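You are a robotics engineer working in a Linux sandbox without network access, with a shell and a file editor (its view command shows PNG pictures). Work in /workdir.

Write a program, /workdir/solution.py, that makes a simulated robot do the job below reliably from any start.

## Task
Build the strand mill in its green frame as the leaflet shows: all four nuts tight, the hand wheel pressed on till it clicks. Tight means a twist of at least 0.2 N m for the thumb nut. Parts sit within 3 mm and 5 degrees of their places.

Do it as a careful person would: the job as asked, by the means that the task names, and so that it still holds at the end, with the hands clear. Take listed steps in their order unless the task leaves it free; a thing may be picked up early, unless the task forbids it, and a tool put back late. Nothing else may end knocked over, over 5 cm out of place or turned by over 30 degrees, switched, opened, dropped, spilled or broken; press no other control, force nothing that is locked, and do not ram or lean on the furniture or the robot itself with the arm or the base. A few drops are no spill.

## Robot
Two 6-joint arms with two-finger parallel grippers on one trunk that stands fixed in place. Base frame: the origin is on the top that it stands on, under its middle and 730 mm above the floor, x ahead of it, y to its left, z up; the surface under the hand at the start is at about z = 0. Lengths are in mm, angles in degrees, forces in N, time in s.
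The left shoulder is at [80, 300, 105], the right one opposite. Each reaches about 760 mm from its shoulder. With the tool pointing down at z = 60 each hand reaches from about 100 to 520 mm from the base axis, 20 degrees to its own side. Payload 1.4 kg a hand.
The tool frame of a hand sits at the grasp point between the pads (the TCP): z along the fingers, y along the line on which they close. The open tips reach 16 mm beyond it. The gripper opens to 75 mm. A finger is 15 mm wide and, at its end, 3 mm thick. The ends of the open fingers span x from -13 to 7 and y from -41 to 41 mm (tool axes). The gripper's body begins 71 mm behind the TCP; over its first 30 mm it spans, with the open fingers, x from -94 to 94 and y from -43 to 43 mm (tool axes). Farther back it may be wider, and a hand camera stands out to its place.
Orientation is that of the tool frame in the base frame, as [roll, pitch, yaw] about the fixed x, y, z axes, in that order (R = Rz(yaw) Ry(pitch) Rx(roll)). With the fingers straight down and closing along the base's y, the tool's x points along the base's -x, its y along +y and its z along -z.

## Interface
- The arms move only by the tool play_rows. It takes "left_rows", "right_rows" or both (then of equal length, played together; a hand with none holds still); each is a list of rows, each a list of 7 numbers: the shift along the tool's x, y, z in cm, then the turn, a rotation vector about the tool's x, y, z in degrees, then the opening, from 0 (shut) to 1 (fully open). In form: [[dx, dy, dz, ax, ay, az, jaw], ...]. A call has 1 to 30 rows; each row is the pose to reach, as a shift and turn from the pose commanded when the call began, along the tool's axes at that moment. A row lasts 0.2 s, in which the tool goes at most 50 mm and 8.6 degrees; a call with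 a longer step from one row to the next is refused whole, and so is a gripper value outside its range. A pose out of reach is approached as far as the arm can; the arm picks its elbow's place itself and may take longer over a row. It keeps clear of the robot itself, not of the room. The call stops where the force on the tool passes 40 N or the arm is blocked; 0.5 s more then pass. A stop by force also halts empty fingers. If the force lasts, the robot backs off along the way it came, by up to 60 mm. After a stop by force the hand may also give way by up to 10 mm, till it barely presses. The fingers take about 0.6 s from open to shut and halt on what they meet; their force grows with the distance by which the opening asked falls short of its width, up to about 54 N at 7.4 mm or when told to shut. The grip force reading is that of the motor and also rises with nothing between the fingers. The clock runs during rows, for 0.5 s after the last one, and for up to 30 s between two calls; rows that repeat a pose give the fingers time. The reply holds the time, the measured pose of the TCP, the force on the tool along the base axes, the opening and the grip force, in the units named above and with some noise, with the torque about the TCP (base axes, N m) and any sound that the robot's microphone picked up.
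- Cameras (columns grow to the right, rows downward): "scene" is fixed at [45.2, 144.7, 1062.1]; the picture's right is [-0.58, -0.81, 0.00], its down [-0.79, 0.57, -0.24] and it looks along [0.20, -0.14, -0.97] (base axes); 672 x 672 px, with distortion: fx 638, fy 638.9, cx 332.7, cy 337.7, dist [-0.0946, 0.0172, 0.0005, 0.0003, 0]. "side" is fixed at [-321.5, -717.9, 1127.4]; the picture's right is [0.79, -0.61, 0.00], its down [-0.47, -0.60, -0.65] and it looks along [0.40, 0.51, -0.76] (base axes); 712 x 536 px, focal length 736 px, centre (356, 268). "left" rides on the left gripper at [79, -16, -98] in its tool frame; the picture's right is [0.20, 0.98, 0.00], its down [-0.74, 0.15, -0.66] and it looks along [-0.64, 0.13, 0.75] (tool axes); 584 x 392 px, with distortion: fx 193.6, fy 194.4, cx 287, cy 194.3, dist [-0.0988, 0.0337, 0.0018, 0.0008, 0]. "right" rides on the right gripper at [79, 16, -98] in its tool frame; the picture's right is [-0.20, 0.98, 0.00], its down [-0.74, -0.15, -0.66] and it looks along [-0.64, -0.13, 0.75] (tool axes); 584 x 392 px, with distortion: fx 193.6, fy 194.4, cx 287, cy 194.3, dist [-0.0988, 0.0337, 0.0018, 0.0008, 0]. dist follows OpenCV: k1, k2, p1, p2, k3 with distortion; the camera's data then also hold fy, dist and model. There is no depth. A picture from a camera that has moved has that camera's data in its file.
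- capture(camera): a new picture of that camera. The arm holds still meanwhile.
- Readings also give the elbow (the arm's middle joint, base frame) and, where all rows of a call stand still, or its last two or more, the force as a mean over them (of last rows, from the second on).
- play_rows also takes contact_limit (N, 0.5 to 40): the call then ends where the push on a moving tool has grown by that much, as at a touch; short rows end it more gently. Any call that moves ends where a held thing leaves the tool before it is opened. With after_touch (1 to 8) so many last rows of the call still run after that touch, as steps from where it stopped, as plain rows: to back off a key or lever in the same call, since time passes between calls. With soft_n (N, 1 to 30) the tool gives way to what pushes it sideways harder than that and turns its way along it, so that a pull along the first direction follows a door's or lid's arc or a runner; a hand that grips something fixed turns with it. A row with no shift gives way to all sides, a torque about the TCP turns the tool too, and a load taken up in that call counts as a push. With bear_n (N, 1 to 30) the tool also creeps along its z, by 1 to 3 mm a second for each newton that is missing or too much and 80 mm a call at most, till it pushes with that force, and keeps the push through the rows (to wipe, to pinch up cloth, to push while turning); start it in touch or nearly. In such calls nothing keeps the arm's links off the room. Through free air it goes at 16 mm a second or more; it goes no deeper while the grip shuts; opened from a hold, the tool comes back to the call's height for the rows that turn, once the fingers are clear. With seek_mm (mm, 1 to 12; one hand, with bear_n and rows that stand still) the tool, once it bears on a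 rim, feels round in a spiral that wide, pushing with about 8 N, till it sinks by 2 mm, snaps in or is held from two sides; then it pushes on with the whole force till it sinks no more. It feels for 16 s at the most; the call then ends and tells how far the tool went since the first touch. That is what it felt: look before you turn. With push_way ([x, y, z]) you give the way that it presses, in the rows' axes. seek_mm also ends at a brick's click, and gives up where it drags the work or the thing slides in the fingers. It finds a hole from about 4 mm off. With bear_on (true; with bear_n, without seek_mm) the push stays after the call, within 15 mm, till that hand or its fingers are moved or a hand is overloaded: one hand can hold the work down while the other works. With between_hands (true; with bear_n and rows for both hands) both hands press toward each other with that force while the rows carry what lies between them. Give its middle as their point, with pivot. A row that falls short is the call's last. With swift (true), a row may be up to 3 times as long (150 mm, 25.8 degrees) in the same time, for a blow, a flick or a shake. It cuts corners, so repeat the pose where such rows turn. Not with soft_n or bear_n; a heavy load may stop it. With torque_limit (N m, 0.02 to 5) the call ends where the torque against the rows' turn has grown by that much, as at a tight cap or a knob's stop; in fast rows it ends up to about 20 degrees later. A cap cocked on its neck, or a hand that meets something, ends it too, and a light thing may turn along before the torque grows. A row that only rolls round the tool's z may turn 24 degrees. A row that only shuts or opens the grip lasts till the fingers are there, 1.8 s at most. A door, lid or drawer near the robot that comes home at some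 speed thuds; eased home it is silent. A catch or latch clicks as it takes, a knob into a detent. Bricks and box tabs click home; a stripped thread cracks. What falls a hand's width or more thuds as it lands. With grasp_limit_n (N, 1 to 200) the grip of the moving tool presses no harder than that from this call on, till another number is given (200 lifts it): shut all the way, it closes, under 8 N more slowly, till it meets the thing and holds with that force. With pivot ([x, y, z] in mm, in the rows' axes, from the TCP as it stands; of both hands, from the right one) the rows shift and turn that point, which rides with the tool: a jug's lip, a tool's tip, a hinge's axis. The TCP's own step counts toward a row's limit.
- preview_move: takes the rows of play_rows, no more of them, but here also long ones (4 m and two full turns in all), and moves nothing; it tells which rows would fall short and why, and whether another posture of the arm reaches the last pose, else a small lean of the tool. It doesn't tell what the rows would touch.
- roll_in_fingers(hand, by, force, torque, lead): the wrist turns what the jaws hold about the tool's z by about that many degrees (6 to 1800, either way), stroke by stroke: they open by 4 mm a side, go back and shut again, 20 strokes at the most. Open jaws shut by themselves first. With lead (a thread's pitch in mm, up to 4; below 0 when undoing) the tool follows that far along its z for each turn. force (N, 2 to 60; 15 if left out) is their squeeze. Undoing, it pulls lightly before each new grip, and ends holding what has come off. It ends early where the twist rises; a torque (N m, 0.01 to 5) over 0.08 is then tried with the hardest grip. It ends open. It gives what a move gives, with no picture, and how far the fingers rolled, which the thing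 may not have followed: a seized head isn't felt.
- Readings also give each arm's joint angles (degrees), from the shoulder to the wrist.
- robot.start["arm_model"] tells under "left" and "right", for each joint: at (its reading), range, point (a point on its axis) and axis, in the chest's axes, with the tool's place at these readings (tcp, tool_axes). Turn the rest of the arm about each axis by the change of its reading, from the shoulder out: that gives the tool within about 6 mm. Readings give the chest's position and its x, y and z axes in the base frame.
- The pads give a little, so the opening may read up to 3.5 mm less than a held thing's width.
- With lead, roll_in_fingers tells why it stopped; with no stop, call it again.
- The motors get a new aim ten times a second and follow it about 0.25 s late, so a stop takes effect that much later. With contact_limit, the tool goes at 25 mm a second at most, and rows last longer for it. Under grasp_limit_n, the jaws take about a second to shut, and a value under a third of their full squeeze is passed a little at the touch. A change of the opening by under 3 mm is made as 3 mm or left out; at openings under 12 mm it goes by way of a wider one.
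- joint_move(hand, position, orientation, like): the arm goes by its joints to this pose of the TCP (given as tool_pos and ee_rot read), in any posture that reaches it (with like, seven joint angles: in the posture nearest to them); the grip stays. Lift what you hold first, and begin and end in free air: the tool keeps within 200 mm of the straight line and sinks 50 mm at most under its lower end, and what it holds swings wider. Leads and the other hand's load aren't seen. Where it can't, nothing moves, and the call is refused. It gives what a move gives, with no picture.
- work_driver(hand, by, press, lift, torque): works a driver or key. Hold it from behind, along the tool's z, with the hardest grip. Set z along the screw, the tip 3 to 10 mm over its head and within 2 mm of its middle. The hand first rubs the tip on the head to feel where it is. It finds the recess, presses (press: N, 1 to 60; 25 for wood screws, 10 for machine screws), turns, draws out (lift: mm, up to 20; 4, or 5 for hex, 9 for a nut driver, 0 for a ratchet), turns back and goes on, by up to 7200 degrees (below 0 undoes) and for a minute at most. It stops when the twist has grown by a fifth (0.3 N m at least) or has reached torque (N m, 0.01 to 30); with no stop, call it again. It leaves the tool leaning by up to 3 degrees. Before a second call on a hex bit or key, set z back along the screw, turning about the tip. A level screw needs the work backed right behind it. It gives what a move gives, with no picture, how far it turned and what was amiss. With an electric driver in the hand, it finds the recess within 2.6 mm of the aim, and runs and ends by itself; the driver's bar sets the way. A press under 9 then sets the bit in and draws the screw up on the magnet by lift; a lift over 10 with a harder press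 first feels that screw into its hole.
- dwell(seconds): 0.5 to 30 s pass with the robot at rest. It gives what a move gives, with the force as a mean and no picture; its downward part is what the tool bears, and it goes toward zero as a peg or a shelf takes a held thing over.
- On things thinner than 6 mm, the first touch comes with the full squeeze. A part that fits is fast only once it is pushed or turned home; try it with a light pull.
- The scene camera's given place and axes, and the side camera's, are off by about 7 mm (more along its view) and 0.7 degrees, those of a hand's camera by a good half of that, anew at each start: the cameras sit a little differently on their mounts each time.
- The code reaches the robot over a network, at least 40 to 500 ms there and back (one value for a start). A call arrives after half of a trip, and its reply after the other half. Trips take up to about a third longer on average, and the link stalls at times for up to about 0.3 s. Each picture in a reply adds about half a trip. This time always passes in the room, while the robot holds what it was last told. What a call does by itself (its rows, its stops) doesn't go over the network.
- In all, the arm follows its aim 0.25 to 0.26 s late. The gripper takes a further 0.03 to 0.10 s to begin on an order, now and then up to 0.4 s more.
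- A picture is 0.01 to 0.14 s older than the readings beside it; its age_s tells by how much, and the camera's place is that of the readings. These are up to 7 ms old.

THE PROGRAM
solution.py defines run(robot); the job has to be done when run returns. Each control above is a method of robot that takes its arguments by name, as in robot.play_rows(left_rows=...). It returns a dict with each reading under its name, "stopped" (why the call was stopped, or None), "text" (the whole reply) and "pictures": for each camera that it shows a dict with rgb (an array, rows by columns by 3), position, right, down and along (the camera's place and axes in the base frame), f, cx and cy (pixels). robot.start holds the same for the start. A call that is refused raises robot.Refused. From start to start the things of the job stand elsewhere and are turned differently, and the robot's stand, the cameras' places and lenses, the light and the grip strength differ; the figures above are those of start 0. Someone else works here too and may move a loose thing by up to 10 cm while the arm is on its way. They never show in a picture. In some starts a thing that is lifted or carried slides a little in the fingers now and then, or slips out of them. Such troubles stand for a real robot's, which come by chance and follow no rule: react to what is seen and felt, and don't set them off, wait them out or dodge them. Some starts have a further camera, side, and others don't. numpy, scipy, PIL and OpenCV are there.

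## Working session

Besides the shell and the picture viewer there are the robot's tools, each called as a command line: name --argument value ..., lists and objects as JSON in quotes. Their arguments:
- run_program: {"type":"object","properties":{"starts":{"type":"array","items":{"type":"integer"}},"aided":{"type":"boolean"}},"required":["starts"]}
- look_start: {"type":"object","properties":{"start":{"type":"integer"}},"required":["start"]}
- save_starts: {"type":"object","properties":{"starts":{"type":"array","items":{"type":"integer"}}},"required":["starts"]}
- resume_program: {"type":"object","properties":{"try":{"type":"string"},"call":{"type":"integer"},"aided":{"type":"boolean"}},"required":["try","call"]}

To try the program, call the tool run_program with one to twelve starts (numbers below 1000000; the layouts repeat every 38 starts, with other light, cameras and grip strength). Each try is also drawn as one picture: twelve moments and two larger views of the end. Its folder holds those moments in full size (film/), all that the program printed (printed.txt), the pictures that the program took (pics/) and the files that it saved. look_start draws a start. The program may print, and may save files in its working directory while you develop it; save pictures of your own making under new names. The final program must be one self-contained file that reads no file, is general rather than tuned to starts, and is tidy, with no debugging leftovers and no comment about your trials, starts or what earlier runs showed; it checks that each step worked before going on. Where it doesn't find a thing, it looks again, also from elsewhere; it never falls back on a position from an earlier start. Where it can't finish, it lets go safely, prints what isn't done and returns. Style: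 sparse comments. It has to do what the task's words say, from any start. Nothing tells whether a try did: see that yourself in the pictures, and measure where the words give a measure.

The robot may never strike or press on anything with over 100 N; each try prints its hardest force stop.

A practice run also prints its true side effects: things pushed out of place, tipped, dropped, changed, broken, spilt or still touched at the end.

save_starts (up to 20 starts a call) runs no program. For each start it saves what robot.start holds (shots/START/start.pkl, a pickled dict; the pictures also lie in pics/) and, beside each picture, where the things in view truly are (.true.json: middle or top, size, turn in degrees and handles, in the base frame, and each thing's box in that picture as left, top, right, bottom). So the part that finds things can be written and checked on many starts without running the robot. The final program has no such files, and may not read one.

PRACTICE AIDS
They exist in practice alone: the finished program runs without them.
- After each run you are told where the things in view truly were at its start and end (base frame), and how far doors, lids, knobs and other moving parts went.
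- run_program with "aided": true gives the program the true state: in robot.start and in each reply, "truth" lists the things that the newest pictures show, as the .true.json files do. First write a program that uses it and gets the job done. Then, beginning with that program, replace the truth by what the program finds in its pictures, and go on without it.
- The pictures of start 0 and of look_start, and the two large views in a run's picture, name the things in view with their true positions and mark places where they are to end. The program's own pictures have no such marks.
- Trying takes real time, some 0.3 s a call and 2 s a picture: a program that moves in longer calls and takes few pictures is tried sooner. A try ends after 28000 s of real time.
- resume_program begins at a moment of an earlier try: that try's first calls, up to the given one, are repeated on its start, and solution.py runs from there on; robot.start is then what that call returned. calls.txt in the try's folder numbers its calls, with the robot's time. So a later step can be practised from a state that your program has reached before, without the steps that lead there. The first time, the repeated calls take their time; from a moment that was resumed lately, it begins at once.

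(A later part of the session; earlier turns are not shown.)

View /workdir/m1.png

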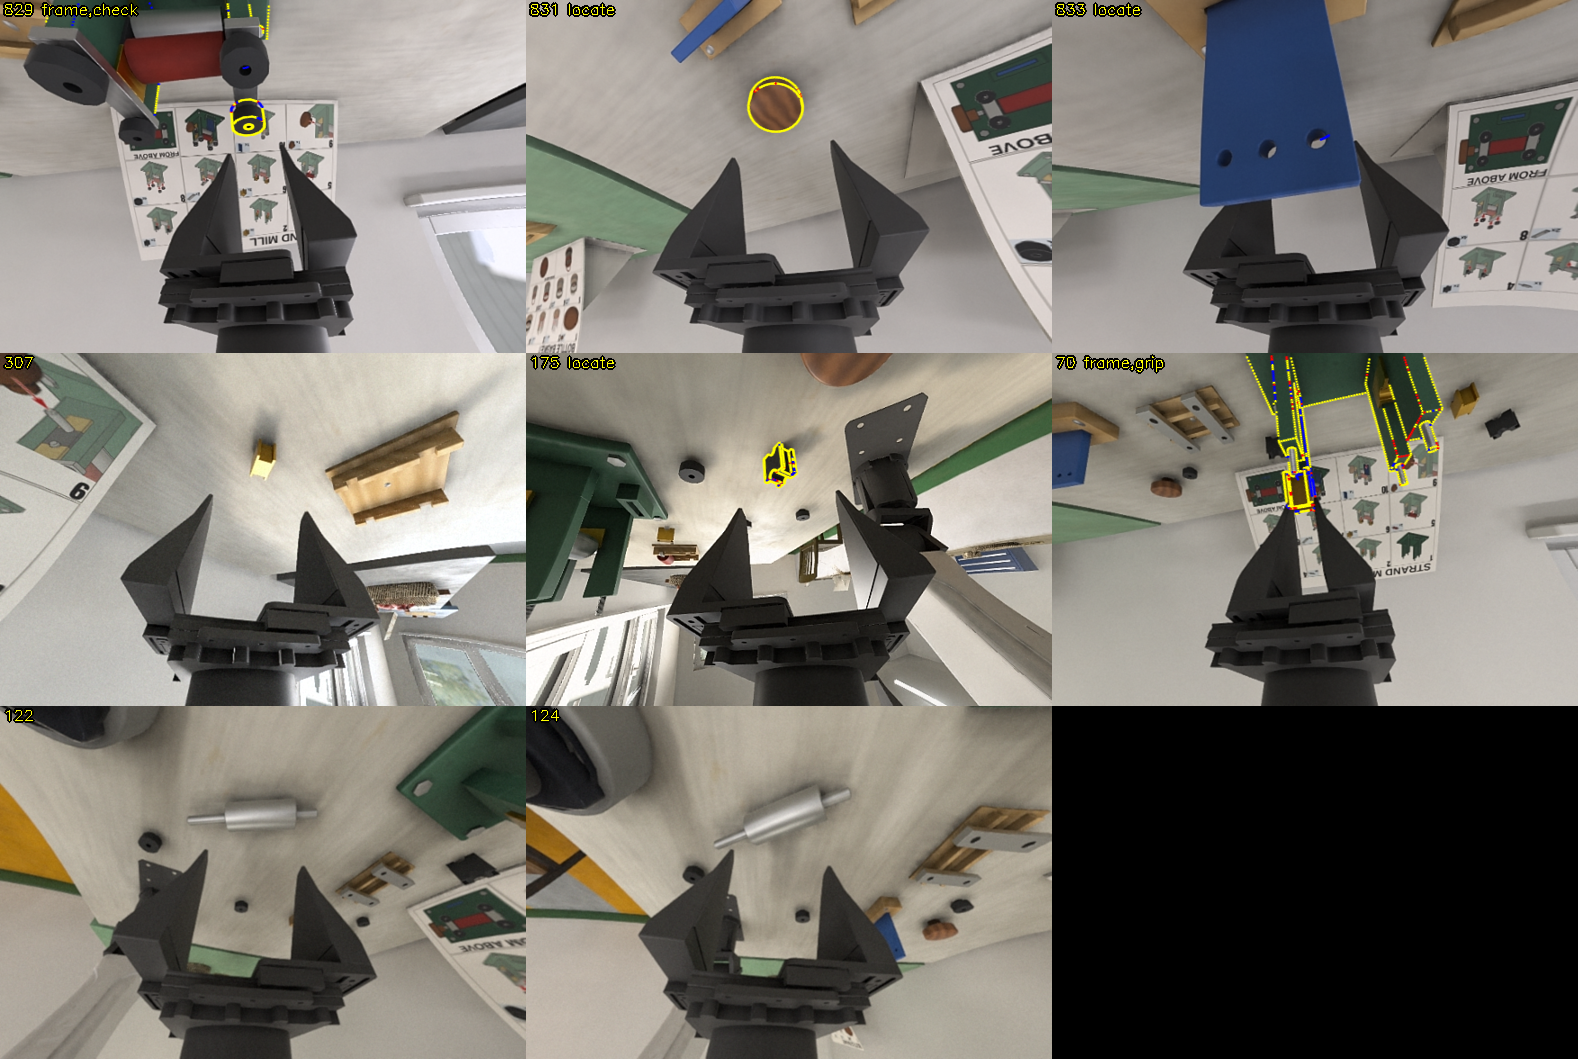

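```bash
cd /workdir/dev; wc -l *.py; cat geo.py see.py
```

```text
   184 arm.py
    87 ba2.py
   289 bench.py
    17 build.py
    95 chain.py
    48 dbg.py
    34 f1.py
    30 f2.py
   146 find.py
   126 geo.py
   126 harness.py
   348 job.py
    21 k1.py
     2 lib.py
    13 mont.py
    42 p1.py
    19 p2.py
    23 p3.py
    99 parts.py
   180 plan.py
    77 room.py
   258 see.py
     9 show.py
    27 w1.py
     9 x1.py
    13 x2.py
     5 x3.py
  2327 total
import itertools
from functools import cached_property

import cv2
import numpy as np
from scipy.sparse.csgraph import dijkstra
from scipy.spatial import ConvexHull
from scipy.spatial.transform import Rotation

# ---------------------------------------------------------------- poses (mm, degrees)

EX, EY, EZ = np.eye(3)
DOWN = np.diag([-1.0, 1.0, -1.0])
inv = np.linalg.inv
norm = np.linalg.norm


def rot(v):
    return Rotation.from_rotvec(v, degrees=True).as_matrix()


def rotvec(R):
    return Rotation.from_matrix(R[..., :3, :3]).as_rotvec(degrees=True)


def pose(p=(0, 0, 0), R=None):
    T = np.eye(4)
    T[:3, 3] = p
    if R is not None:
        T[:3, :3] = R
    return T


def flat(x, y, z=0.0, yaw=0.0):
    return pose((x, y, z), rot(EZ * yaw))


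def twist(x):
    T = np.tile(np.eye(4), x.shape[:-1] + (1, 1))
    T[..., :3, :3], T[..., :3, 3] = rot(x[..., 3:]), x[..., :3]
    return T


def untwist(T):
    return np.concatenate([T[..., :3, 3], rotvec(T)], -1)


def carry(T, p):
    return np.asarray(p) @ T[..., :3, :3].swapaxes(-1, -2) + (T[:3, 3] if T.ndim == 2 else T[..., None, :3, 3])


def shifted(T, d):
    return pose(d) @ T


def heading(T):
    return np.degrees(np.arctan2(T[1, 0], T[0, 0]))


def unit(v):
    return v / np.maximum(norm(v, axis=-1, keepdims=True), 1e-9)


def ramp(x, a, b):
    return np.clip((x - a) / (b - a), 0, 1)


# ---------------------------------------------------------------- shapes

class Solid:
    """A convex solid, less any convex cuts."""

    def __init__(self, points, paint, bevel=0.0, cuts=()):
        self.points = np.asarray(points, float)
        self.paint, self.bevel, self.cuts = paint, bevel, cuts
        hull = ConvexHull(self.points)
        planes = np.unique(hull.equations.round(6), axis=0)
        self.normals, self.offsets = planes[:, :3], -planes[:, 3]
        self.middle = (self.points.min(0) + self.points.max(0)) / 2
        self.radius = norm(self.points - self.middle, axis=1).max()
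        edges = []
        for i, around in enumerate(hull.neighbors):
            for k, j in enumerate(around):
                n, m = hull.equations[i, :3], hull.equations[j, :3]
                if j > i and n @ m < 0.99999:
                    edges.append([*self.points[np.delete(hull.simplices[i], k)], n, m])
        self.edges = np.array(edges)

    def span(self, eye, rays):
        slope = rays @ self.normals.T
        slope[np.abs(slope) < 1e-9] = 1e-9
        t = (self.offsets - self.normals @ eye) / slope
        near, far = np.where(slope < 0, t, -1e9), np.where(slope > 0, t, 1e9)
        return near.max(1), far.min(1), self.normals[near.argmax(1)], self.normals[far.argmin(1)]

    def hit(self, eye, rays):
        near, far, normal, _ = self.span(eye, rays)
        spans = [cut.span(eye, rays) for cut in self.cuts]
        for enter, leave, _, wall in spans * min(2, len(spans)):
            inside = (enter <= near + 1e-4) & (leave > near)
            near, normal = np.where(inside, leave, near), np.where(inside[:, None], -wall, normal)
        return np.where((near < far - 1e-3) & (near > 0), near, np.inf), normal


def prism(outline, lo, hi, paint=None, axis=2, **more):
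    points = np.array([[a, b, c] for a, b in outline for c in (lo, hi)])
    return Solid(points[:, ([2, 0, 1], [0, 2, 1], [0, 1, 2])[axis]], paint, **more)


def box(xs, ys, zs, paint=None, **more):
    return prism([(x, y) for x in xs for y in ys], *zs, paint, **more)


def ring(a, b, r, sides=24, phase=0.0):
    angles = np.radians(phase + np.arange(sides) * 360 / sides)
    return np.c_[a + r * np.cos(angles), b + r * np.sin(angles)]


def pm(x):
    return -x, x


def wire(solids, spacing):
    """Points along the edges of solids."""
    points = np.vstack([np.linspace(a, b, int(norm(b - a) / spacing) + 2) for s in solids for a, b, _, _ in s.edges])
    return points[np.unique(np.round(points / spacing * 2), axis=0, return_index=True)[1]]

# ---------------------------------------------------------------- pictures

PAINTS = ("green", "brass", "black", "steel", "red", "blue", "brown", "wood", "finger")


def likeness(rgb):
    """How much each colour (scaled so that the table is 1) looks like each paint."""
    logs = np.log(rgb + 0.04)
    u, v = logs[..., 0] - logs[..., 1], logs[..., 2] - logs[..., 1]
    light, strength, hue = rgb.mean(-1), np.hypot(u, v), np.degrees(np.arctan2(-v, u))

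    def tint(middle, width, faint, full):
        return ramp(strength, faint, full) * ramp(np.abs((hue - middle + 180) % 360 - 180), width + 5, width - 5)

    grey = ramp(np.hypot(u, v - 0.03), 0.3, 0.15)
    dark = grey * ramp(light, 0.62, 0.42)
    return np.stack([tint(160, 38, 0.11, 0.22), tint(80, 20, 0.25, 0.5), dark, grey * ramp(light, 0.15, 0.3),
                     tint(8, 18, 0.3, 0.55), tint(-120, 28, 0.18, 0.35), tint(40, 14, 0.15, 0.28),
                     tint(59, 16, 0.13, 0.24), dark], -1)


class Shot:
    """A picture with its lens; self.T is the camera's pose as far as it is known."""

    def __init__(self, picture):
        axes = np.column_stack([picture[k] for k in ("right", "down", "along")])
        u, _, vt = np.linalg.svd(axes)
        self.T = pose(picture["position"], u @ vt)
        self.focal = np.array([picture["f"], picture.get("fy", picture["f"])])
        self.centre = np.array([picture["cx"], picture["cy"]]) - 0.5
        self.dist = np.array(picture.get("dist", np.zeros(5)), float)
        rgb = np.asarray(picture["rgb"], np.float32)
        self.size = np.array(rgb.shape[1::-1])
        some = rgb[::4, ::4].reshape(-1, 3) + 1
        pale = some[some.min(1) > 0.7 * some.max(1)]
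        pale = pale[pale[:, 1] >= 0.55 * np.percentile(pale[:, 1], 90)]
        self.rgb = rgb / np.median(pale, axis=0)
        self.hidden = np.zeros(rgb.shape[:2], bool)

    @cached_property
    def masks(self):
        return dict(zip(PAINTS, likeness(cv2.GaussianBlur(self.rgb, (0, 0), 0.6)).astype(np.float32).transpose(2, 0, 1)))

    def pixels(self, p):
        """Pixels of points given in the camera's axes."""
        xy = p[..., :2] / np.maximum(p[..., 2:], 1e-3)
        xy = xy * np.minimum(1, 2.2 / np.maximum(norm(xy, axis=-1, keepdims=True), 1e-9))
        x, y = xy[..., 0], xy[..., 1]
        k1, k2, p1, p2, k3 = self.dist
        r = x * x + y * y
        bent = np.stack([x * k + 2 * p1 * x * y + p2 * (r + 2 * x * x),
                         y * k + p1 * (r + 2 * y * y) + 2 * p2 * x * y], -1)
        return bent * self.focal + self.centre

    def project(self, p):
        return self.pixels(carry(inv(self.T), p))

    def rays(self, uv):
        """Unit rays, in the camera's axes, through pixels."""
        uv = np.asarray(uv, float)
        ray = np.concatenate([(uv - self.centre) / self.focal, np.ones_like(uv[..., :1])], -1)
        for _ in range(12):
            ray[..., :2] += 0.8 * (uv - self.pixels(ray)) / self.focal
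        return unit(ray)

    def on_plane(self, uv, z):
        ray = self.rays(uv) @ self.T[:3, :3].T
        return self.T[:3, 3] + ray * (z - self.T[2, 3]) / np.minimum(ray[..., 2:], -1e-3)

    def shows(self, uv, margin=3):
        return ((uv >= margin) & (uv <= self.size - 1 - margin)).all(-1)

    def colours(self, uv, image=None):
        uv = np.asarray(uv, np.float32)
        image = self.rgb if image is None else image
        if not uv.size:
            return np.zeros(uv.shape[:-1] + image.shape[2:])
        grid = uv.reshape(len(uv), -1, 2)
        out = cv2.remap(image, grid[..., 0], grid[..., 1], cv2.INTER_CUBIC, borderMode=cv2.BORDER_REPLICATE)
        return np.maximum(out, 0).reshape(uv.shape[:-1] + image.shape[2:])


def cast(scene, rays):
    """Depth, normal, paint and item that unit rays meet in a scene of (solids, pose in the camera)."""
    depth, normal = np.full(len(rays), np.inf), np.zeros((len(rays), 3))
    paint, item = np.full(len(rays), -1), np.full(len(rays), -1)
    for i, (solids, T) in enumerate(scene):
        eye, local = inv(T)[:3, 3], rays @ T[:3, :3]
        for solid in solids:
            to = solid.middle - eye
            near = np.flatnonzero(to @ to - (local @ to) ** 2 < solid.radius ** 2)
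            if len(near):
                t, n = solid.hit(eye, local[near])
                closer = t < depth[near]
                k = near[closer]
                depth[k], normal[k] = t[closer], n[closer] @ T[:3, :3].T
                paint[k], item[k] = PAINTS.index(solid.paint), i
    return depth, normal, paint, item


class Outline:
    """Points along the edges of one item of a scene that a shot should show."""

    def __init__(self, shot, scene, index, spacing=2.5):
        solids, T = scene[index]
        eye = inv(T)[:3, 3]
        parts = [(s, s.bevel, 1) for s in solids] + [(c, 0.0, -1) for s in solids for c in s.cuts]
        a, b, n, m = np.concatenate([s.edges for s, _, _ in parts]).transpose(1, 0, 2)
        bevel, sign, source = np.concatenate([[(r, g, i)] * len(s.edges) for i, (s, r, g) in enumerate(parts)]).T
        facing_n, facing_m = ((eye - a) * n).sum(1) > 0, ((eye - a) * m).sum(1) > 0
        rim, sharp = facing_n != facing_m, (n * m).sum(1) < 0.8
        wanted = np.where(sign > 0, rim | sharp & facing_n, sharp)
        length = norm(b - a, axis=1) * shot.focal[0] / np.maximum(norm((a + b) / 2 - eye, axis=1), 30)
        count = np.ceil(length / spacing).astype(int) * wanted
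        e = np.repeat(np.arange(len(a)), count)
        share = (np.arange(len(e)) - (np.cumsum(count) - count)[e] + 0.5) / count[e]
        p, along = a[e] + (b - a)[e] * share[:, None], unit(b - a)[e]
        seen = shot.shows(shot.pixels(carry(T, p))) & (carry(T, p)[:, 2] > 12)
        e, p, along = e[seen], p[seen], along[seen]
        across = unit(np.cross(along, p - eye))
        across *= np.where((across * (n + m)[e]).sum(1) < 0, -1, 1)[:, None]
        far = norm(p - eye, axis=1)
        pixel = (far / shot.focal[0])[:, None]
        rays = np.concatenate([unit(carry(T, p + across * d)) for d in (-0.003, 0.003, -2 * pixel, 2 * pixel)])
        depth, normal, paint, item = (x.reshape(4, len(p), *x.shape[1:]) for x in cast(scene, rays))
        depth = np.minimum(depth, 1e4)
        real = (np.abs(depth[:2].min(0) - far) < 0.5) & (
            (np.abs(depth[0] - depth[1]) > 1) | ((normal[0] * normal[1]).sum(1) < 0.8) | (paint[0] != paint[1]))
        real &= (paint[0] == paint[2]) & (paint[1] == paint[3])
        inset = bevel[e] * rim[e] * sharp[e] * (np.abs((across * n[e]).sum(1)) + np.abs((across * m[e]).sum(1)) - 1)
        self.points = (p - across * np.maximum(inset, 0)[:, None])[real]
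        self.along, self.across, self.paints = along[real], across[real], paint[:2, real].T
        self.weight = np.minimum(1, length[e] / count[e] / spacing * 1.3)[real]
        self.edge, self.share, self.source = e[real], share[seen][real], source[e][real].astype(int)
        self.rim = (np.abs(depth[0] - depth[1]) > 1)[real]

    def match(self, shot, T, reach):
        """Looks across each point, so many pixels either way, for the edge in the picture."""
        uv = shot.pixels(carry(T, self.points))
        tangent = unit(shot.pixels(carry(T, self.points + 0.05 * self.along)) - uv)
        normal = tangent[:, ::-1] * (1, -1)
        normal *= np.sign(((shot.pixels(carry(T, self.points + 0.05 * self.across)) - uv) * normal).sum(1))[:, None]
        steps = np.arange(-2 * reach - 4, 2 * reach + 5) / 2
        line = uv[:, None] + steps[:, None] * normal[:, None]
        strip = sum(shot.colours(line + k * tangent[:, None]) for k in (-0.8, 0, 0.8)) / 3
        light = strip ** 2.2
        slope = norm(light[:, 4:-2] - light[:, 2:-4], axis=2)
        like = likeness(strip)
        rows = np.arange(len(uv))
        sides = []
        for side, part in enumerate((np.s_[:-8], np.s_[8:])):
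            own, other = self.paints[:, side], self.paints[:, 1 - side]
            sides.append(np.where((own >= 0)[:, None], like[rows, part, own], 1 - 0.7 * like[rows, part, other]))
        left, mid, right = slope[:, :-2], slope[:, 1:-1], slope[:, 2:]
        contrast = norm(strip[:, 5:-3] - strip[:, 3:-5], axis=2) / (0.25 + strip[:, 4:-4].mean(2))
        score = ((mid >= left) & (mid > right)) * np.sqrt(contrast) * sides[0] * sides[1]
        score *= np.exp(-(steps[4:-4] / reach) ** 2) * shot.shows(line[:, 4:-4])
        k = score.argmax(1)
        left, mid, right = left[rows, k], mid[rows, k], right[rows, k]
        offset = steps[4:-4][k] + np.clip(0.25 * (left - right) / np.minimum(left - 2 * mid + right, -1e-6), -0.25, 0.25)
        self.found, self.normal = uv + offset[:, None] * normal, normal
        self.trust = ramp(contrast[rows, k], 0.04, 0.25) * (sides[0] * sides[1])[rows, k] * (score[rows, k] > 0)
        self.trust *= self.weight * np.where(self.paints[:, 0] == self.paints[:, 1], 0.3, 1)

    def miss(self, shot, T):
        return ((shot.pixels(carry(T, self.points)) - self.found) * self.normal).sum(1)

    def slopes(self, shot, T):
        """How the misses change with a twist of the item."""
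        p = carry(T, self.points)
        uv = shot.pixels(p)
        grad = np.stack([((shot.pixels(p + 0.01 * d) - uv) * self.normal).sum(1) / 0.01 for d in T[:3, :3].T], 1)
        return np.c_[grad, np.radians(np.cross(self.points, grad))]


def adjoint(T):
    """Maps a twist in T's axes to the axes that T is given in."""
    R = T[:3, :3]
    return np.block([[R, np.radians(np.cross(T[:3, 3], R.T).T)], [np.zeros((3, 3)), R]])


def spread(mm, degrees):
    return np.diag(np.r_[np.ones(3) * mm, np.ones(3) * degrees])


class Fit:
    """Lays one item of a scene onto the edges of a shot; doubt's columns are the twists that it may take."""

    def __init__(self, shot, scene, index, doubt, reaches=(4, 2, 2), mean=None):
        scene = list(scene)
        solids, T = scene[index]
        mean = T if mean is None else mean
        z = np.linalg.lstsq(doubt, untwist(inv(mean) @ T), rcond=None)[0]
        self.info, self.score, self.count, self.agree = np.zeros((6, 6)), 0.0, 0.0, 0.0
        for reach in reaches:
            scene[index] = solids, T
            self.outline = edge = Outline(shot, scene, index, max(2.5, reach / 2) if len(solids) > 8 else 1.5)
            if len(edge.points) < 8:
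                break
            edge.match(shot, T, reach)
            for scale in np.array([1, 0.6, 0.35, 0.25]) * reach:
                miss, J = edge.miss(shot, T), edge.slopes(shot, T)
                weight = edge.trust / (1 + (miss / scale) ** 2) ** 2 / (0.3 * reach) ** 2
                self.info = J.T @ (J * weight[:, None])
                z -= np.linalg.solve(doubt.T @ self.info @ doubt + np.eye(len(z)), doubt.T @ J.T @ (weight * miss) + z)
                T = mean @ twist(doubt @ z)
            self.count = (edge.trust * np.exp(-(edge.miss(shot, T) / 0.7) ** 2)).sum()
            self.agree = self.count / (edge.trust.sum() + 3)
            self.score = self.count / (edge.weight * np.where(edge.paints[:, 0] == edge.paints[:, 1], 0.1, 1)).sum()
        self.T, self.surprise = T, norm(z)


def outline_of(shot, solid, T):
    """A solid's silhouette as a polygon in eighths of a pixel."""
    p = carry(T, solid.points)
    if p[:, 2].max() < 10:
        return None
    if solid.radius > 0.12 * p[:, 2].min():
        p = carry(T, np.linspace(solid.edges[:, 0], solid.edges[:, 1], 5).reshape(-1, 3))
    return cv2.convexHull((shot.pixels(p[p[:, 2] > 5]) * 8).astype(np.int32))


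def silhouette(shot, scene, grow=0):
    mask = np.zeros(shot.hidden.shape, np.uint8)
    for solids, T in scene:
        for polygon in (outline_of(shot, solid, T) for solid in solids):
            if polygon is not None:
                cv2.fillConvexPoly(mask, polygon, 1, shift=3)
    return cv2.dilate(mask, np.ones((2 * grow + 1,) * 2, np.uint8)) > 0


def cover(shot, solids, T, reach):
    """Turns a pose about the lens till the solids cover their paints best; gives the gain, the share met and the pose."""
    drawn = [(s, outline_of(shot, s, T)) for s in sorted(solids, key=lambda s: carry(T, s.middle)[2] - s.middle[2], reverse=True)]
    if any(polygon is None for _, polygon in drawn):
        return 0.0, 0.0, T
    corners = np.vstack([polygon for _, polygon in drawn])[:, 0] // 8
    lo, hi = np.maximum(corners.min(0) - 5, 0), np.minimum(corners.max(0) + 6, shot.size)
    if (hi - lo).min() < 8:
        return 0.0, 0.0, T
    labels = np.zeros((hi - lo)[::-1], np.uint8)
    for solid, polygon in drawn:
        cv2.fillConvexPoly(labels, (polygon - lo * 8).astype(np.int32), PAINTS.index(solid.paint) + 1, shift=3)
    around = cv2.dilate(labels, np.ones((9, 9), np.uint8)) > cv2.dilate(labels, np.ones((3, 3), np.uint8)) * 16
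    start, stop = np.maximum(lo - reach, 0), np.minimum(hi + reach, shot.size)
    window = np.s_[start[1]:stop[1], start[0]:stop[0]]
    gain, area = 0.0, 1
    for paint in {s.paint for s in solids} - {"steel"}:
        inside = labels == PAINTS.index(paint) + 1
        mask, seen = shot.masks[paint][window], ~shot.hidden[window]
        gain += cv2.matchTemplate((2 * mask - 1) * seen, inside.astype(np.float32), cv2.TM_CCORR)
        gain -= cv2.matchTemplate(mask * seen, around.astype(np.float32), cv2.TM_CCORR) / 2
        area += inside.sum()
    _, best, _, at = cv2.minMaxLoc(gain)
    old, new = shot.rays([(lo + hi) / 2, (lo + hi) / 2 + start + at - lo])
    return best, best / area, pose(R=rot(np.degrees(np.cross(old, new)))) @ T
```

```bash
cd /workdir/dev; cat parts.py chain.py room.py find.py
```

```text
# ---------------------------------------------------------------- the kit, in the mill's axes:
# x from the guide's pocket toward the towers, y along the rollers (the wheel is at -y), z up

TOWER_Y, STUD_X, SLOT_Z, POST_Z, STUD_Z, POCKET_X = 45.0, 26.0, 45.3, 128.3, 147.2, -58.0
SHAFT_END = -78.5
TIP, PAD = 16.0, 6.0


def frame_shape():
    solids = [box((-74.8, 49.8), pm(79.8), (0.6, 11.2), "green", bevel=1.5),
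              box((-68, -48), pm(27), (11.2, 31.9), "green", bevel=1.5, cuts=[box((-61.6, -54.4), pm(20.6), (16, 31.9))])]
    for s in (-1, 1):
        ys = s * 39, s * 51
        solids.append(box(pm(37), ys, (11.2, SLOT_Z), "green", bevel=1.5))
        for t in (-1, 1):
            solids += [box((t * 10.3, t * 37), ys, (SLOT_Z, POST_Z), "green", bevel=1.5),
                       prism(ring(t * STUD_X, s * TOWER_Y, 2.9, 16), POST_Z, STUD_Z, "steel"),
                       prism(ring(t * 50.5 - 12.5, s * 68, 6.7, 6), 11.2, 15.9, "steel")]
    return solids


def block_shape(height, paint, grooves):
    cuts = [box((s * 9.9, s * 14.4), pm(6.42), pm(height / 2)) for s in (-1, 1)]
    cuts += [prism([(x, s * (height / 2 + z)) for x, z in ring(0, 0, 5.5, 20) if z < 1e-6], *pm(9.35), axis=1)
             for s in grooves]
    return [box(pm(14.4), pm(9.35), pm(height / 2), paint, bevel=0.4, cuts=cuts)]


def roller_shape(paint, end):
    return [prism(ring(0, 0, 15, 32), -34, 34, paint, axis=1, bevel=0.5),
            prism(ring(0, 0, 5), end, 56.5, "steel", axis=1, bevel=0.8)]


def bore(x, y, r, lo, hi, axis=2):
    return prism(ring(x, y, r, 16), lo, hi, axis=axis)


FRAME = frame_shape()
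CRADLE = [box(pm(55), pm(60), (0, 6), "wood")] + [
    box(pm(52), (s * 42, s * 50), (6, 26), "wood", cuts=[box((x - 6, x + 6), (s * 42, s * 50), (20, 26)) for x in pm(32)])
    for s in (-1, 1)]
RACK = [box(pm(29), pm(52), (0, 4.6), "wood")] + [box((s * 12, s * 18), pm(50), (4.6, 14), "wood") for s in (-1, 1)]
STAND = [box(pm(16), pm(36), (0, 19.8), "wood", bevel=1)]


def turns(axis, count):
    return np.array([pose(R=rot(axis * 360 * k / count)) for k in range(count)])


def product(a, b):
    return (a[:, None] @ b).reshape(-1, 4, 4)


class Kind:
    """A sort of part: its shape, the turns that leave it the same, how it can lie and how it can be pinched."""

    def __init__(self, name, solids, same, rests, pinches, mass=0.0):
        self.name, self.solids, self.same, self.mass = name, solids, same, mass
        self.paint = solids[0].paint
        self.corners = np.vstack([s.points for s in solids])
        self.rests = [pose(EZ * -(self.corners @ rot(v).T)[:, 2].min(), rot(v)) for v in rests]
        grasps, widths, costs = [], [], []
        for axis, width, spot, cost in pinches:
            along = EY if axis[2] else EZ
            start = np.column_stack([np.cross(axis, along), axis, along])
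            for angle in np.arange(0, 360, 7.5):
                R = rot(axis * angle) @ start
                grasps.append(pose(np.array(spot) - (TIP - PAD) * R[:, 2], R))
                widths.append(width)
                costs.append(cost)
        self.grasps, self.widths, self.costs = np.array(grasps), np.array(widths), np.array(costs)


def block_pinches(height, ends):
    return [(EY, 18.8, (0, 0, s * (height / 2 - depth)), 0.0) for s in ends for depth in (4, 7)] + [
        (EY, 18.8, (0, 0, 0), 0.5), (EX, 29, (0, 0, 0), 6.0), (EZ, height, (0, 0, 0), 6.0)]


HALF_X, HALF_Y, HALF_Z = (turns(axis, 2) for axis in np.eye(3))
UPRIGHT, OVER, ON_X, ON_Y = (0, 0, 0), (0, 180, 0), (0, 90, 0), (90, 0, 0)
BRASS = Kind("brass block", block_shape(26, "brass", (1,)), HALF_Z, (UPRIGHT, OVER, ON_X, ON_Y),
             block_pinches(26, (1, -1)), 0.09)
SPACER = Kind("spacer block", block_shape(31, "black", (1, -1)), product(HALF_Z, HALF_Y), (UPRIGHT, ON_X, ON_Y),
              block_pinches(31, (1,)))
STEEL = Kind("steel roller", roller_shape("steel", SHAFT_END), turns(EY, 36), (UPRIGHT,),
             [(s * EX, 30, (0, y, 0), abs(y) / 10) for s in (1, -1) for y in (0, -10, 10)], 0.4)
RED = Kind("red roller", roller_shape("red", -56.5), product(turns(EY, 36), HALF_Z), (UPRIGHT,),
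           [(EX, 30, (0, y, 0), abs(y) / 10) for y in (0, -10, 10)], 0.12)
BAR = Kind("clamp bar", [box(pm(38), pm(9), pm(4), "steel", bevel=0.5, cuts=[bore(x, 0, 3.9, -4, 4) for x in pm(STUD_X)])],
           product(HALF_Z, HALF_Y), (UPRIGHT, ON_Y), [(EY, 18, (0, 0, 3), 0.0), (EZ, 8, (0, 0, 0), 6.0)], 0.08)
NUT = Kind("thumb nut", [prism(ring(0, 0, 13, 12, 15), -8, 8, "black", cuts=[bore(0, 0, 3.3, -8, 8)])],
           product(turns(EZ, 12), HALF_Y), (UPRIGHT, ON_Y), [(EY, 25.1, (0, 0, 2), 0.0), (EZ, 16, (0, 0, 0), 6.0)])
WHEEL = Kind("hand wheel", [prism(ring(0, 0, 27, 40), -7.5, 7.5, "brown", bevel=1.7),
                            prism(ring(0, 0, 11), -24.5, -7.5, "brown", bevel=1.9, cuts=[bore(0, 0, 5, -24.5, -7.5)])],
             turns(EZ, 36), (UPRIGHT, OVER), [(EY, 54, (0, 0, 0), 0.0)])
GUIDE = Kind("strand guide", [box(pm(3), pm(20), pm(41), "blue", bevel=0.5,
                                  cuts=[bore(y, 30, 2.25, -3, 3, axis=0) for y in (-12, 0, 12)])],
             HALF_Z, (ON_X,), [(EY, 40, (0, 0, z), 0.0) for z in (32, 20)] + [(EX, 6, (0, 0, 30), 1.0)])

# ---------------------------------------------------------------- the arm's geometry, from the foot of its first axis

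LINKS = ((0, 0, 0), (20, 0, 105), (0, 0, 264), (245.05, 0, 59.9), (0, 0, -74), (0, 0, 0))
AXES = (2, 1, 1, 1, 0, 2)
FLANGE = pose((-44, 0, -166.3), DOWN)
LOWEST = np.array([-140, -55, -62, -178, -88, -118])
HIGHEST = np.array([140, 118, 85, -2, 88, 118])
STIFFNESS = np.array([2.5, 3.5, 3.5, 0.22, 0.165, 0.165])  # N m a degree
MASSES = ((1, (0, 0, 132), 1.4), (2, (122, 0, 30), 1.0), (3, (0, 0, -37), 0.45), (4, (0, 0, -20), 0.4),
          (5, (0, 0, -66), 0.7))


def chain(q):
    """Poses of the six links and the tool, for any array of joint angles."""
    q = np.radians(q)
    T, out = np.eye(4), []
    for j, (link, axis) in enumerate(zip(LINKS, AXES)):
        step = np.tile(pose(link), q.shape[:-1] + (1, 1))
        a, b = (axis + 1) % 3, (axis + 2) % 3
        step[..., a, a] = step[..., b, b] = np.cos(q[..., j])
        step[..., b, a] = np.sin(q[..., j])
        step[..., a, b] = -step[..., b, a]
        T = T @ step
        out.append(T)
    return np.stack(out + [T @ FLANGE], -3)


def joints(T):
    """Joint angles for any array of tool poses; beyond reach the elbow's angle is out of its range."""
    wrist = T @ inv(FLANGE)
    x, y, z = (wrist[..., k, 3] for k in range(3))
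    swing = np.arctan2(y, x)
    c, s = np.cos(swing)[..., None], np.sin(swing)[..., None]
    ahead, side = c * wrist[..., 0, :3] + s * wrist[..., 1, :3], c * wrist[..., 1, :3] - s * wrist[..., 0, :3]
    pitch = np.arctan2(ahead[..., 2], wrist[..., 2, 2])
    pitch = np.where(pitch > 2, pitch - 2 * np.pi, pitch)
    r = np.hypot(x, y) - LINKS[4][2] * np.sin(pitch) - LINKS[1][0]
    h = z - LINKS[4][2] * np.cos(pitch) - LINKS[1][2]
    upper, fore = LINKS[2][2], norm(LINKS[3])
    bend = np.arccos(np.clip((r * r + h * h - upper ** 2 - fore ** 2) / (2 * upper * fore), -1, 1))
    shoulder = np.arctan2(r, h) - np.arctan2(fore * np.sin(bend), upper + fore * np.cos(bend))
    elbow = bend - np.arctan2(LINKS[3][0], LINKS[3][2])
    return np.degrees(np.stack([swing, shoulder, elbow, pitch - shoulder - elbow, -np.arcsin(np.clip(side[..., 2], -1, 1)),
                                np.arctan2(side[..., 0], side[..., 1])], -1))


def leeway(q):
    return np.minimum(q - LOWEST, HIGHEST - q).min(-1)


def levers(q, way):
    """Torque on each joint, in N m, for each newton that the hand pushes along a way (in the foot's axes)."""
    links = chain(q)
    axes = np.stack([links[..., j, :3, axis] for j, axis in enumerate(AXES)], -2)
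    return np.cross(axes, links[..., 6:, :3, 3] - links[..., :6, :3, 3]) @ way / 1000


def gravity(q, load):
    """Torque of the arm's weight and its load on each joint, in N m."""
    links = chain(q)
    torque = np.zeros(np.shape(q))
    for link, at, mass in MASSES + ((6, (0, 0, 0), load),):
        centre = links[..., link, :3, :] @ (*at, 1)
        for j in range(min(link + 1, 6)):
            moment = np.cross(centre - links[..., j, :3, 3], -0.00981 * mass * EZ)
            torque[..., j] += (moment * links[..., j, :3, AXES[j]]).sum(-1)
    return torque


def finger_shape(side):
    levels = [[(6.3, 0, 16.6), (-6.4, 0, 16.6), (5.3, 3.4, 16.6), (-5.4, 3.4, 16.6)]]
    for z, front, back, ridge, thick in ((-3, 8.2, -27, 0.8, 9.5), (-25, 4.2, -46.5, 3.9, 15.7),
                                         (-52, 4.7, -75, 2.6, 28.4), (-66, 4.7, -90, 2.6, 32)):
        y = 0.063 * (15 - z)
        levels.append([(front, y, z), (back, y, z), (ridge, thick, z), (back + 3, y + 3, z)])
    return [Solid(np.array(a + b) * (1, side, 1), "finger") for a, b in zip(levels, levels[1:])]


FINGERS = {side: finger_shape(side) for side in (-1, 1)}
PALM = [box((-94, 5), pm(45), (-101, -65), "finger")]
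WRIST = [prism(ring(-44, 0, 31, 8), -135, -101, "finger"), box((-15, 80), pm(14), (-134, -114), "finger"),
         box((70, 100), pm(30), (-124, -88), "finger")]
LIMBS = ([prism(ring(5, 0, 50, 8), 0, 140, "finger")],
         [box(pm(34), pm(42), (-30, 298), "finger")],
         [box((-35, 90), pm(45), (-35, 95), "finger"), box((90, 280), pm(36), (25, 95), "finger")],
         [box((-35, 92), pm(36), (-108, 0), "finger")],
         [box(pm(34), pm(34), (-40, 34), "finger")])
FOOT = [box(pm(38), pm(102), (0, 12), "finger"), box(pm(40), pm(42), (0, 70), "finger")]
MAST = [prism(ring(0, 0, 50, 12), 0, 65, "finger"), prism(ring(0, 0, 36, 8), 65, 120, "finger"),
        Solid([(x + dx, y, z) for x, y in ring(0, 0, 28, 8) for dx, z in ((5, 100), (-160, 560))], "finger")]


def hand_scene(T, gap):
    return [(FINGERS[side], T @ pose(EY * side * gap / 2)) for side in (-1, 1)] + [(PALM, T)]

# ---------------------------------------------------------------- keeping clear

class Hull:
    """Convex solids as planes, corners and points along their edges."""

    def __init__(self, solids, spacing=8):
        self.planes = [np.c_[s.normals, -s.offsets].astype(np.float32) for s in solids]
        self.corners = np.vstack([s.points for s in solids])
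        self.lo, self.hi = self.corners.min(0), self.corners.max(0)
        self.wires = {fine: wire(solids, spacing * (1 if fine else 2.5)) for fine in (False, True)}

    def distance(self, points, horizon):
        """For each set of points, how near it comes."""
        flatted = points.reshape(-1, 3)
        near = np.flatnonzero(((flatted > self.lo - horizon) & (flatted < self.hi + horizon)).all(1))
        out = np.full(len(flatted), horizon, np.float32)
        if len(near):
            lifted = np.vstack([flatted[near].T, np.ones(len(near))]).astype(np.float32)
            out[near] = np.minimum(np.min([(planes @ lifted).max(0) for planes in self.planes], 0), horizon)
        return out.reshape(points.shape[:-1]).min(-1)


HULLS = {}


def hull(solids):
    if id(solids) not in HULLS:
        HULLS[id(solids)] = solids, Hull(solids, 4 if solids in FINGERS.values() else 20 if solids in LIMBS else 8)
    return HULLS[id(solids)][1]


class Room:
    """The table and a list of (solids, pose, room to leave) as obstacles."""
    HORIZON = 24

    def __init__(self, items, floor=0.0):
        self.floor = floor
        self.items = [(hull(solids), inv(T), pad) for solids, T, pad in items]
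        corners = [carry(T, hull(solids).corners) for solids, T, _ in items]
        self.corners = corners
        self.lo = np.array([c.min(0) - pad for c, (_, _, pad) in zip(corners, items)])
        self.hi = np.array([c.max(0) + pad for c, (_, _, pad) in zip(corners, items)])

    def distance(self, solids, poses, fine=True, want=0):
        """How much room, over what it wants, a body has in each pose."""
        body, horizon = hull(solids), self.HORIZON + want
        cloud = carry(poses, body.wires[fine])
        out = np.minimum(cloud[..., 2].min(1) - self.floor, horizon)
        lo, hi = cloud.min(1)[:, None] - horizon, cloud.max(1)[:, None] + horizon
        near = ((self.lo < hi) & (self.hi > lo)).all(2)
        for k in np.flatnonzero(near.any(0)):
            (other, into, pad), rows = self.items[k], near[:, k]
            out[rows] = np.min([out[rows], other.distance(carry(into, cloud[rows]), horizon + pad) - pad,
                                body.distance(carry(inv(poses[rows]), self.corners[k]), horizon + pad) - pad], 0)
        return out - want

    def clearance(self, arm, tools, gap, held=None, fine=True, enough=-np.inf):
        """The room that the arm has at each tool pose; held is (solids, pose in the tool)."""
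        tools = np.reshape(tools, (-1, 4, 4))
        links = arm.foot @ chain(joints(inv(arm.foot) @ tools))
        bodies = [(PALM, tools, 3), (WRIST, tools, 6)]
        bodies += [(FINGERS[side], tools @ pose(EY * side * gap / 2), 0) for side in (-1, 1)]
        bodies += [(LIMBS[k], links[:, k], 10) for k in (3, 2)] + ([(held[0], tools @ held[1], 0)] if held else [])
        room = np.full(len(tools), float(self.HORIZON))
        for solids, poses, want in bodies:
            room = np.minimum(room, self.distance(solids, poses, fine, want))
            if np.any(room < enough):
                return room
        return np.minimum(room, own_room(inv(arm.foot) @ tools))


def own_room(tools):
    """How far the palm and the camera stay from the arm's own shoulder; the poses are given from its foot."""
    p = carry(tools, np.array([(-44, 0, -83), (85, 0, -105.0)]))
    p[..., 2] = np.maximum(p[..., 2] - 150, 0)
    return (norm(p, axis=-1) - (136, 52)).min(-1)

# ---------------------------------------------------------------- finding things that stand on the table

SHEET_LEAN = pose(R=rot(EY * 28))
LEAFLET = [prism([(-6, 0), (195, 0), (195, 30), (150, 272), (136, 272)], -213, 213, "steel", axis=1)]


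def placed(solids, T):
    return [Solid(carry(T, s.points), s.paint, s.bevel, placed(s.cuts, T)) for s in solids]


class Holder:
    """A wooden holder with the parts that lie on it at first."""

    def __init__(self, solids, paint, radius, height, parts, span):
        self.solids, self.paint, self.radius, self.height, self.parts, self.span = solids, paint, radius, height, parts, span
        self.full = solids + [s for kind, T in parts for s in placed(kind.solids, T)]


HOLDERS = (Holder(CRADLE, "red", 12, 25, [(STEEL, pose((-32, 0, 25))), (RED, pose((32, 0, 25)))], 360),
           Holder(STAND, "blue", 5, 55, [(GUIDE, pose((0, 0, 46)))], 180),
           Holder(RACK, "wood", 12, 10, [(BAR, pose((0, y, 18))) for y in pm(29)], 180))


def blobs(shot, paint, z, least, most, allowed):
    """Middles, on the plane z, of patches of a paint that are between so many mm thick; the thickest first."""
    mask = ((shot.masks[paint] > 0.4) & ~shot.hidden).astype(np.uint8)
    mask = cv2.morphologyEx(mask, cv2.MORPH_CLOSE, np.ones((3, 3), np.uint8))
    depth = cv2.GaussianBlur(cv2.distanceTransform(mask, cv2.DIST_L2, 5), (0, 0), 1)
    rows, columns = np.nonzero((depth == cv2.dilate(depth, np.ones((7, 7)))) & (depth > 1.2))
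    points = shot.on_plane(np.c_[columns, rows], z)
    thick = depth[rows, columns] * carry(inv(shot.T), points)[:, 2] / shot.focal[0]
    out = []
    for k in np.argsort(-thick):
        if least < thick[k] < most and allowed(points[k]) and all(norm(points[k] - p) > 14 for p in out):
            out.append(points[k])
    return out


def table_doubt(T, mm=12, degrees=10, loose=1.0):
    """The twists of a thing that stands on the table, seen by a camera whose place is known so loosely."""
    upright = pose(R=T[:3, :3].T)
    return adjoint(upright) @ np.diag([mm, mm, 2 * loose, 0.5 * loose, 0.5 * loose, degrees])


def guesses(shot, solids, rest, point, yaws, reach, middle):
    """Poses on the table near a point, as (gain, share, pose), by how well they cover their paints."""
    view = inv(shot.T)
    pixels = int(reach * shot.focal[0] / max(carry(view, point)[2], 40)) + 2
    for yaw in yaws:
        T = flat(*point[:2], 0, yaw) @ flat(-middle[0], -middle[1]) @ rest
        gain, share, moved = cover(shot, solids, view @ T, pixels)
        anchor = carry(T, middle)
        yield gain, share, shifted(T, shot.on_plane(shot.pixels(carry(moved, middle)), anchor[2]) - anchor)


def settle_on(shot, solids, T, reaches, others=(), loose=1.0):
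    """Fits a thing that stands on the table; the fit gets its pose there and a merit."""
    view = inv(shot.T)
    fit = Fit(shot, [(solids, view @ T)] + list(others), 0, table_doubt(T, loose=loose), reaches)
    found = shot.T @ fit.T
    spot = shot.on_plane(shot.pixels(fit.T[:3, 3]), T[2, 3])
    fit.place = pose(spot, rot(EZ * rotvec(found @ inv(T))[2]) @ T[:3, :3])
    fit.gain, fit.share, _ = cover(shot, solids, fit.T, 0)
    fit.merit = fit.count * (1 - 0.12 / max(fit.score, 0.12)) * ramp(fit.share, 0, 0.15)
    return fit


def best_fit(shot, solids, rest, points, yaws, reach, tries=3, others=(), loose=1.0, middle=(0, 0, 0)):
    starts = []
    for _, share, T in sorted((g for p in points for g in guesses(shot, solids, rest, p, yaws, reach, middle)),
                              key=lambda g: -g[0]):
        if share > 0.05 and len(starts) < tries and all(
                norm(T[:3, 3] - S[:3, 3]) > 25 or 20 < norm(rotvec(T @ inv(S))) % 180 < 160 or yaws[-1] > 180
                and norm(rotvec(T @ inv(S))) > 20 for S in starts):
            starts.append(T)
    near = starts and shot.focal[0] > norm(starts[0][:3, 3] - shot.T[:3, 3])
    reaches = (6, 4, 3, 2) if near or len(solids) > 2 else (3, 2, 2)
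    fits = [settle_on(shot, solids, T, reaches, others, loose) for T in starts]
    return max(fits, key=lambda f: f.merit, default=None)


def leaflet_merit(shot, places):
    """The leaflet shows as three rows of four pictures with clear gutters; places are rows of x, y and heading."""
    marks = carry(SHEET_LEAN, [(0, y + dy, z + dz) for y in (-151, -50, 50, 151) for z in (36, 124, 212)
                               for dy, dz in ((0, 0), (-46, 5), (46, 5), (0, 45))])
    light = cv2.GaussianBlur(shot.rgb.mean(2), (0, 0), 1.5)
    paper = cv2.morphologyEx(light, cv2.MORPH_CLOSE, np.ones((51, 51), np.uint8))
    ink = cv2.GaussianBlur(np.clip(1 - light / (paper + 0.01), 0, 0.4), (0, 0), 2.5)
    out = []
    for part in np.array_split(places, len(places) // 2000 + 1):
        c, s = np.cos(np.radians(part[:, 2:])), np.sin(np.radians(part[:, 2:]))
        p = np.stack([part[:, :1] + c * marks[:, 0] - s * marks[:, 1], part[:, 1:2] + s * marks[:, 0] + c * marks[:, 1],
                      marks[:, 2] + 0 * c], -1)
        uv = shot.project(p)
        column, row = np.clip(uv.round().astype(int), 0, shot.size - 1).transpose(2, 0, 1)
        seen = (shot.shows(uv) & ~shot.hidden[row, column]).reshape(len(p), 12, 4)
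        dark = ink[row, column].reshape(len(p), 12, 4)
        gutter = (dark * seen)[..., 1:].sum(2) / np.maximum(seen[..., 1:].sum(2), 1)
        out.append((np.clip(dark[..., 0] - gutter - 0.08, -0.12, 0.12) * seen[..., 0] * (seen.sum(2) > 2)).sum(1))
    return np.concatenate(out)


def find_leaflet(shots):
    places = np.mgrid[70:330:12, -330:330:12, -28:29:7].reshape(3, -1).T.astype(float)
    places = places[np.argsort(-sum(leaflet_merit(shot, places) for shot in shots))[:20]]
    places = (places[:, None] + np.mgrid[-8:9:4, -8:9:4, -4:5:2].reshape(3, -1).T).reshape(-1, 3)
    merits = sum(leaflet_merit(shot, places) for shot in shots)
    x, y, yaw = places[merits.argmax()]
    return flat(x, y, 0, yaw), merits.max()


def find_holder(shot, holder, allowed):
    points = blobs(shot, holder.paint, holder.height, holder.radius / 4, holder.radius * 3, allowed)
    middle = next((s.middle for s in holder.full if s.paint == holder.paint and holder.paint != "wood"), np.zeros(3))
    fit = best_fit(shot, holder.full, np.eye(4), points[:8], range(0, holder.span, 15), 35, middle=middle, loose=2)
    return fit


SORTS = (("brass", 13, 4, 22, (BRASS,)), ("black", 12, 5, 22, (NUT, SPACER)), ("brown", 25, 14, 36, (WHEEL,)))


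def ribbed(shot, T):
    """How much the light changes across the upper face of a standing brass block, given in the camera."""
    up = np.sign(inv(T)[2, 3])
    points = np.array([[(x, y, 13 * up) for y in (-3, 0, 3)] for x in np.arange(-6.5, 7)])
    light = shot.colours(shot.pixels(carry(T, points.reshape(-1, 3))).reshape(-1, 3, 2)).mean((1, 2))
    return np.ptp(light) / light.mean()


def identify(shot, kinds, point, tumbled=False, others=(), reach=10):
    """The likeliest kind and pose of the part at a point."""
    fits = []
    for kind in kinds:
        rests = kind.rests if tumbled else kind.rests[:2 if kind is BRASS else 1]
        for rest in rests:
            upright = abs(rest[2, 2]) > 0.9
            yaws = [0] if kind is WHEEL else [0, 15] if kind is NUT and upright else range(0, 180 if upright else 360, 15)
            fit = best_fit(shot, kind.solids, rest, [point], yaws, reach, 5, others)
            if fit:
                fit.kind, fit.rest = kind, rest
                if kind is BRASS and upright:
                    fit.ribs = ribbed(shot, fit.T)
                    fit.merit *= 1.0 if (fit.ribs > 0.25) == (rest[2, 2] > 0) else 0.3
                fits.append(fit)
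    return sorted(fits, key=lambda f: -f.merit)
```

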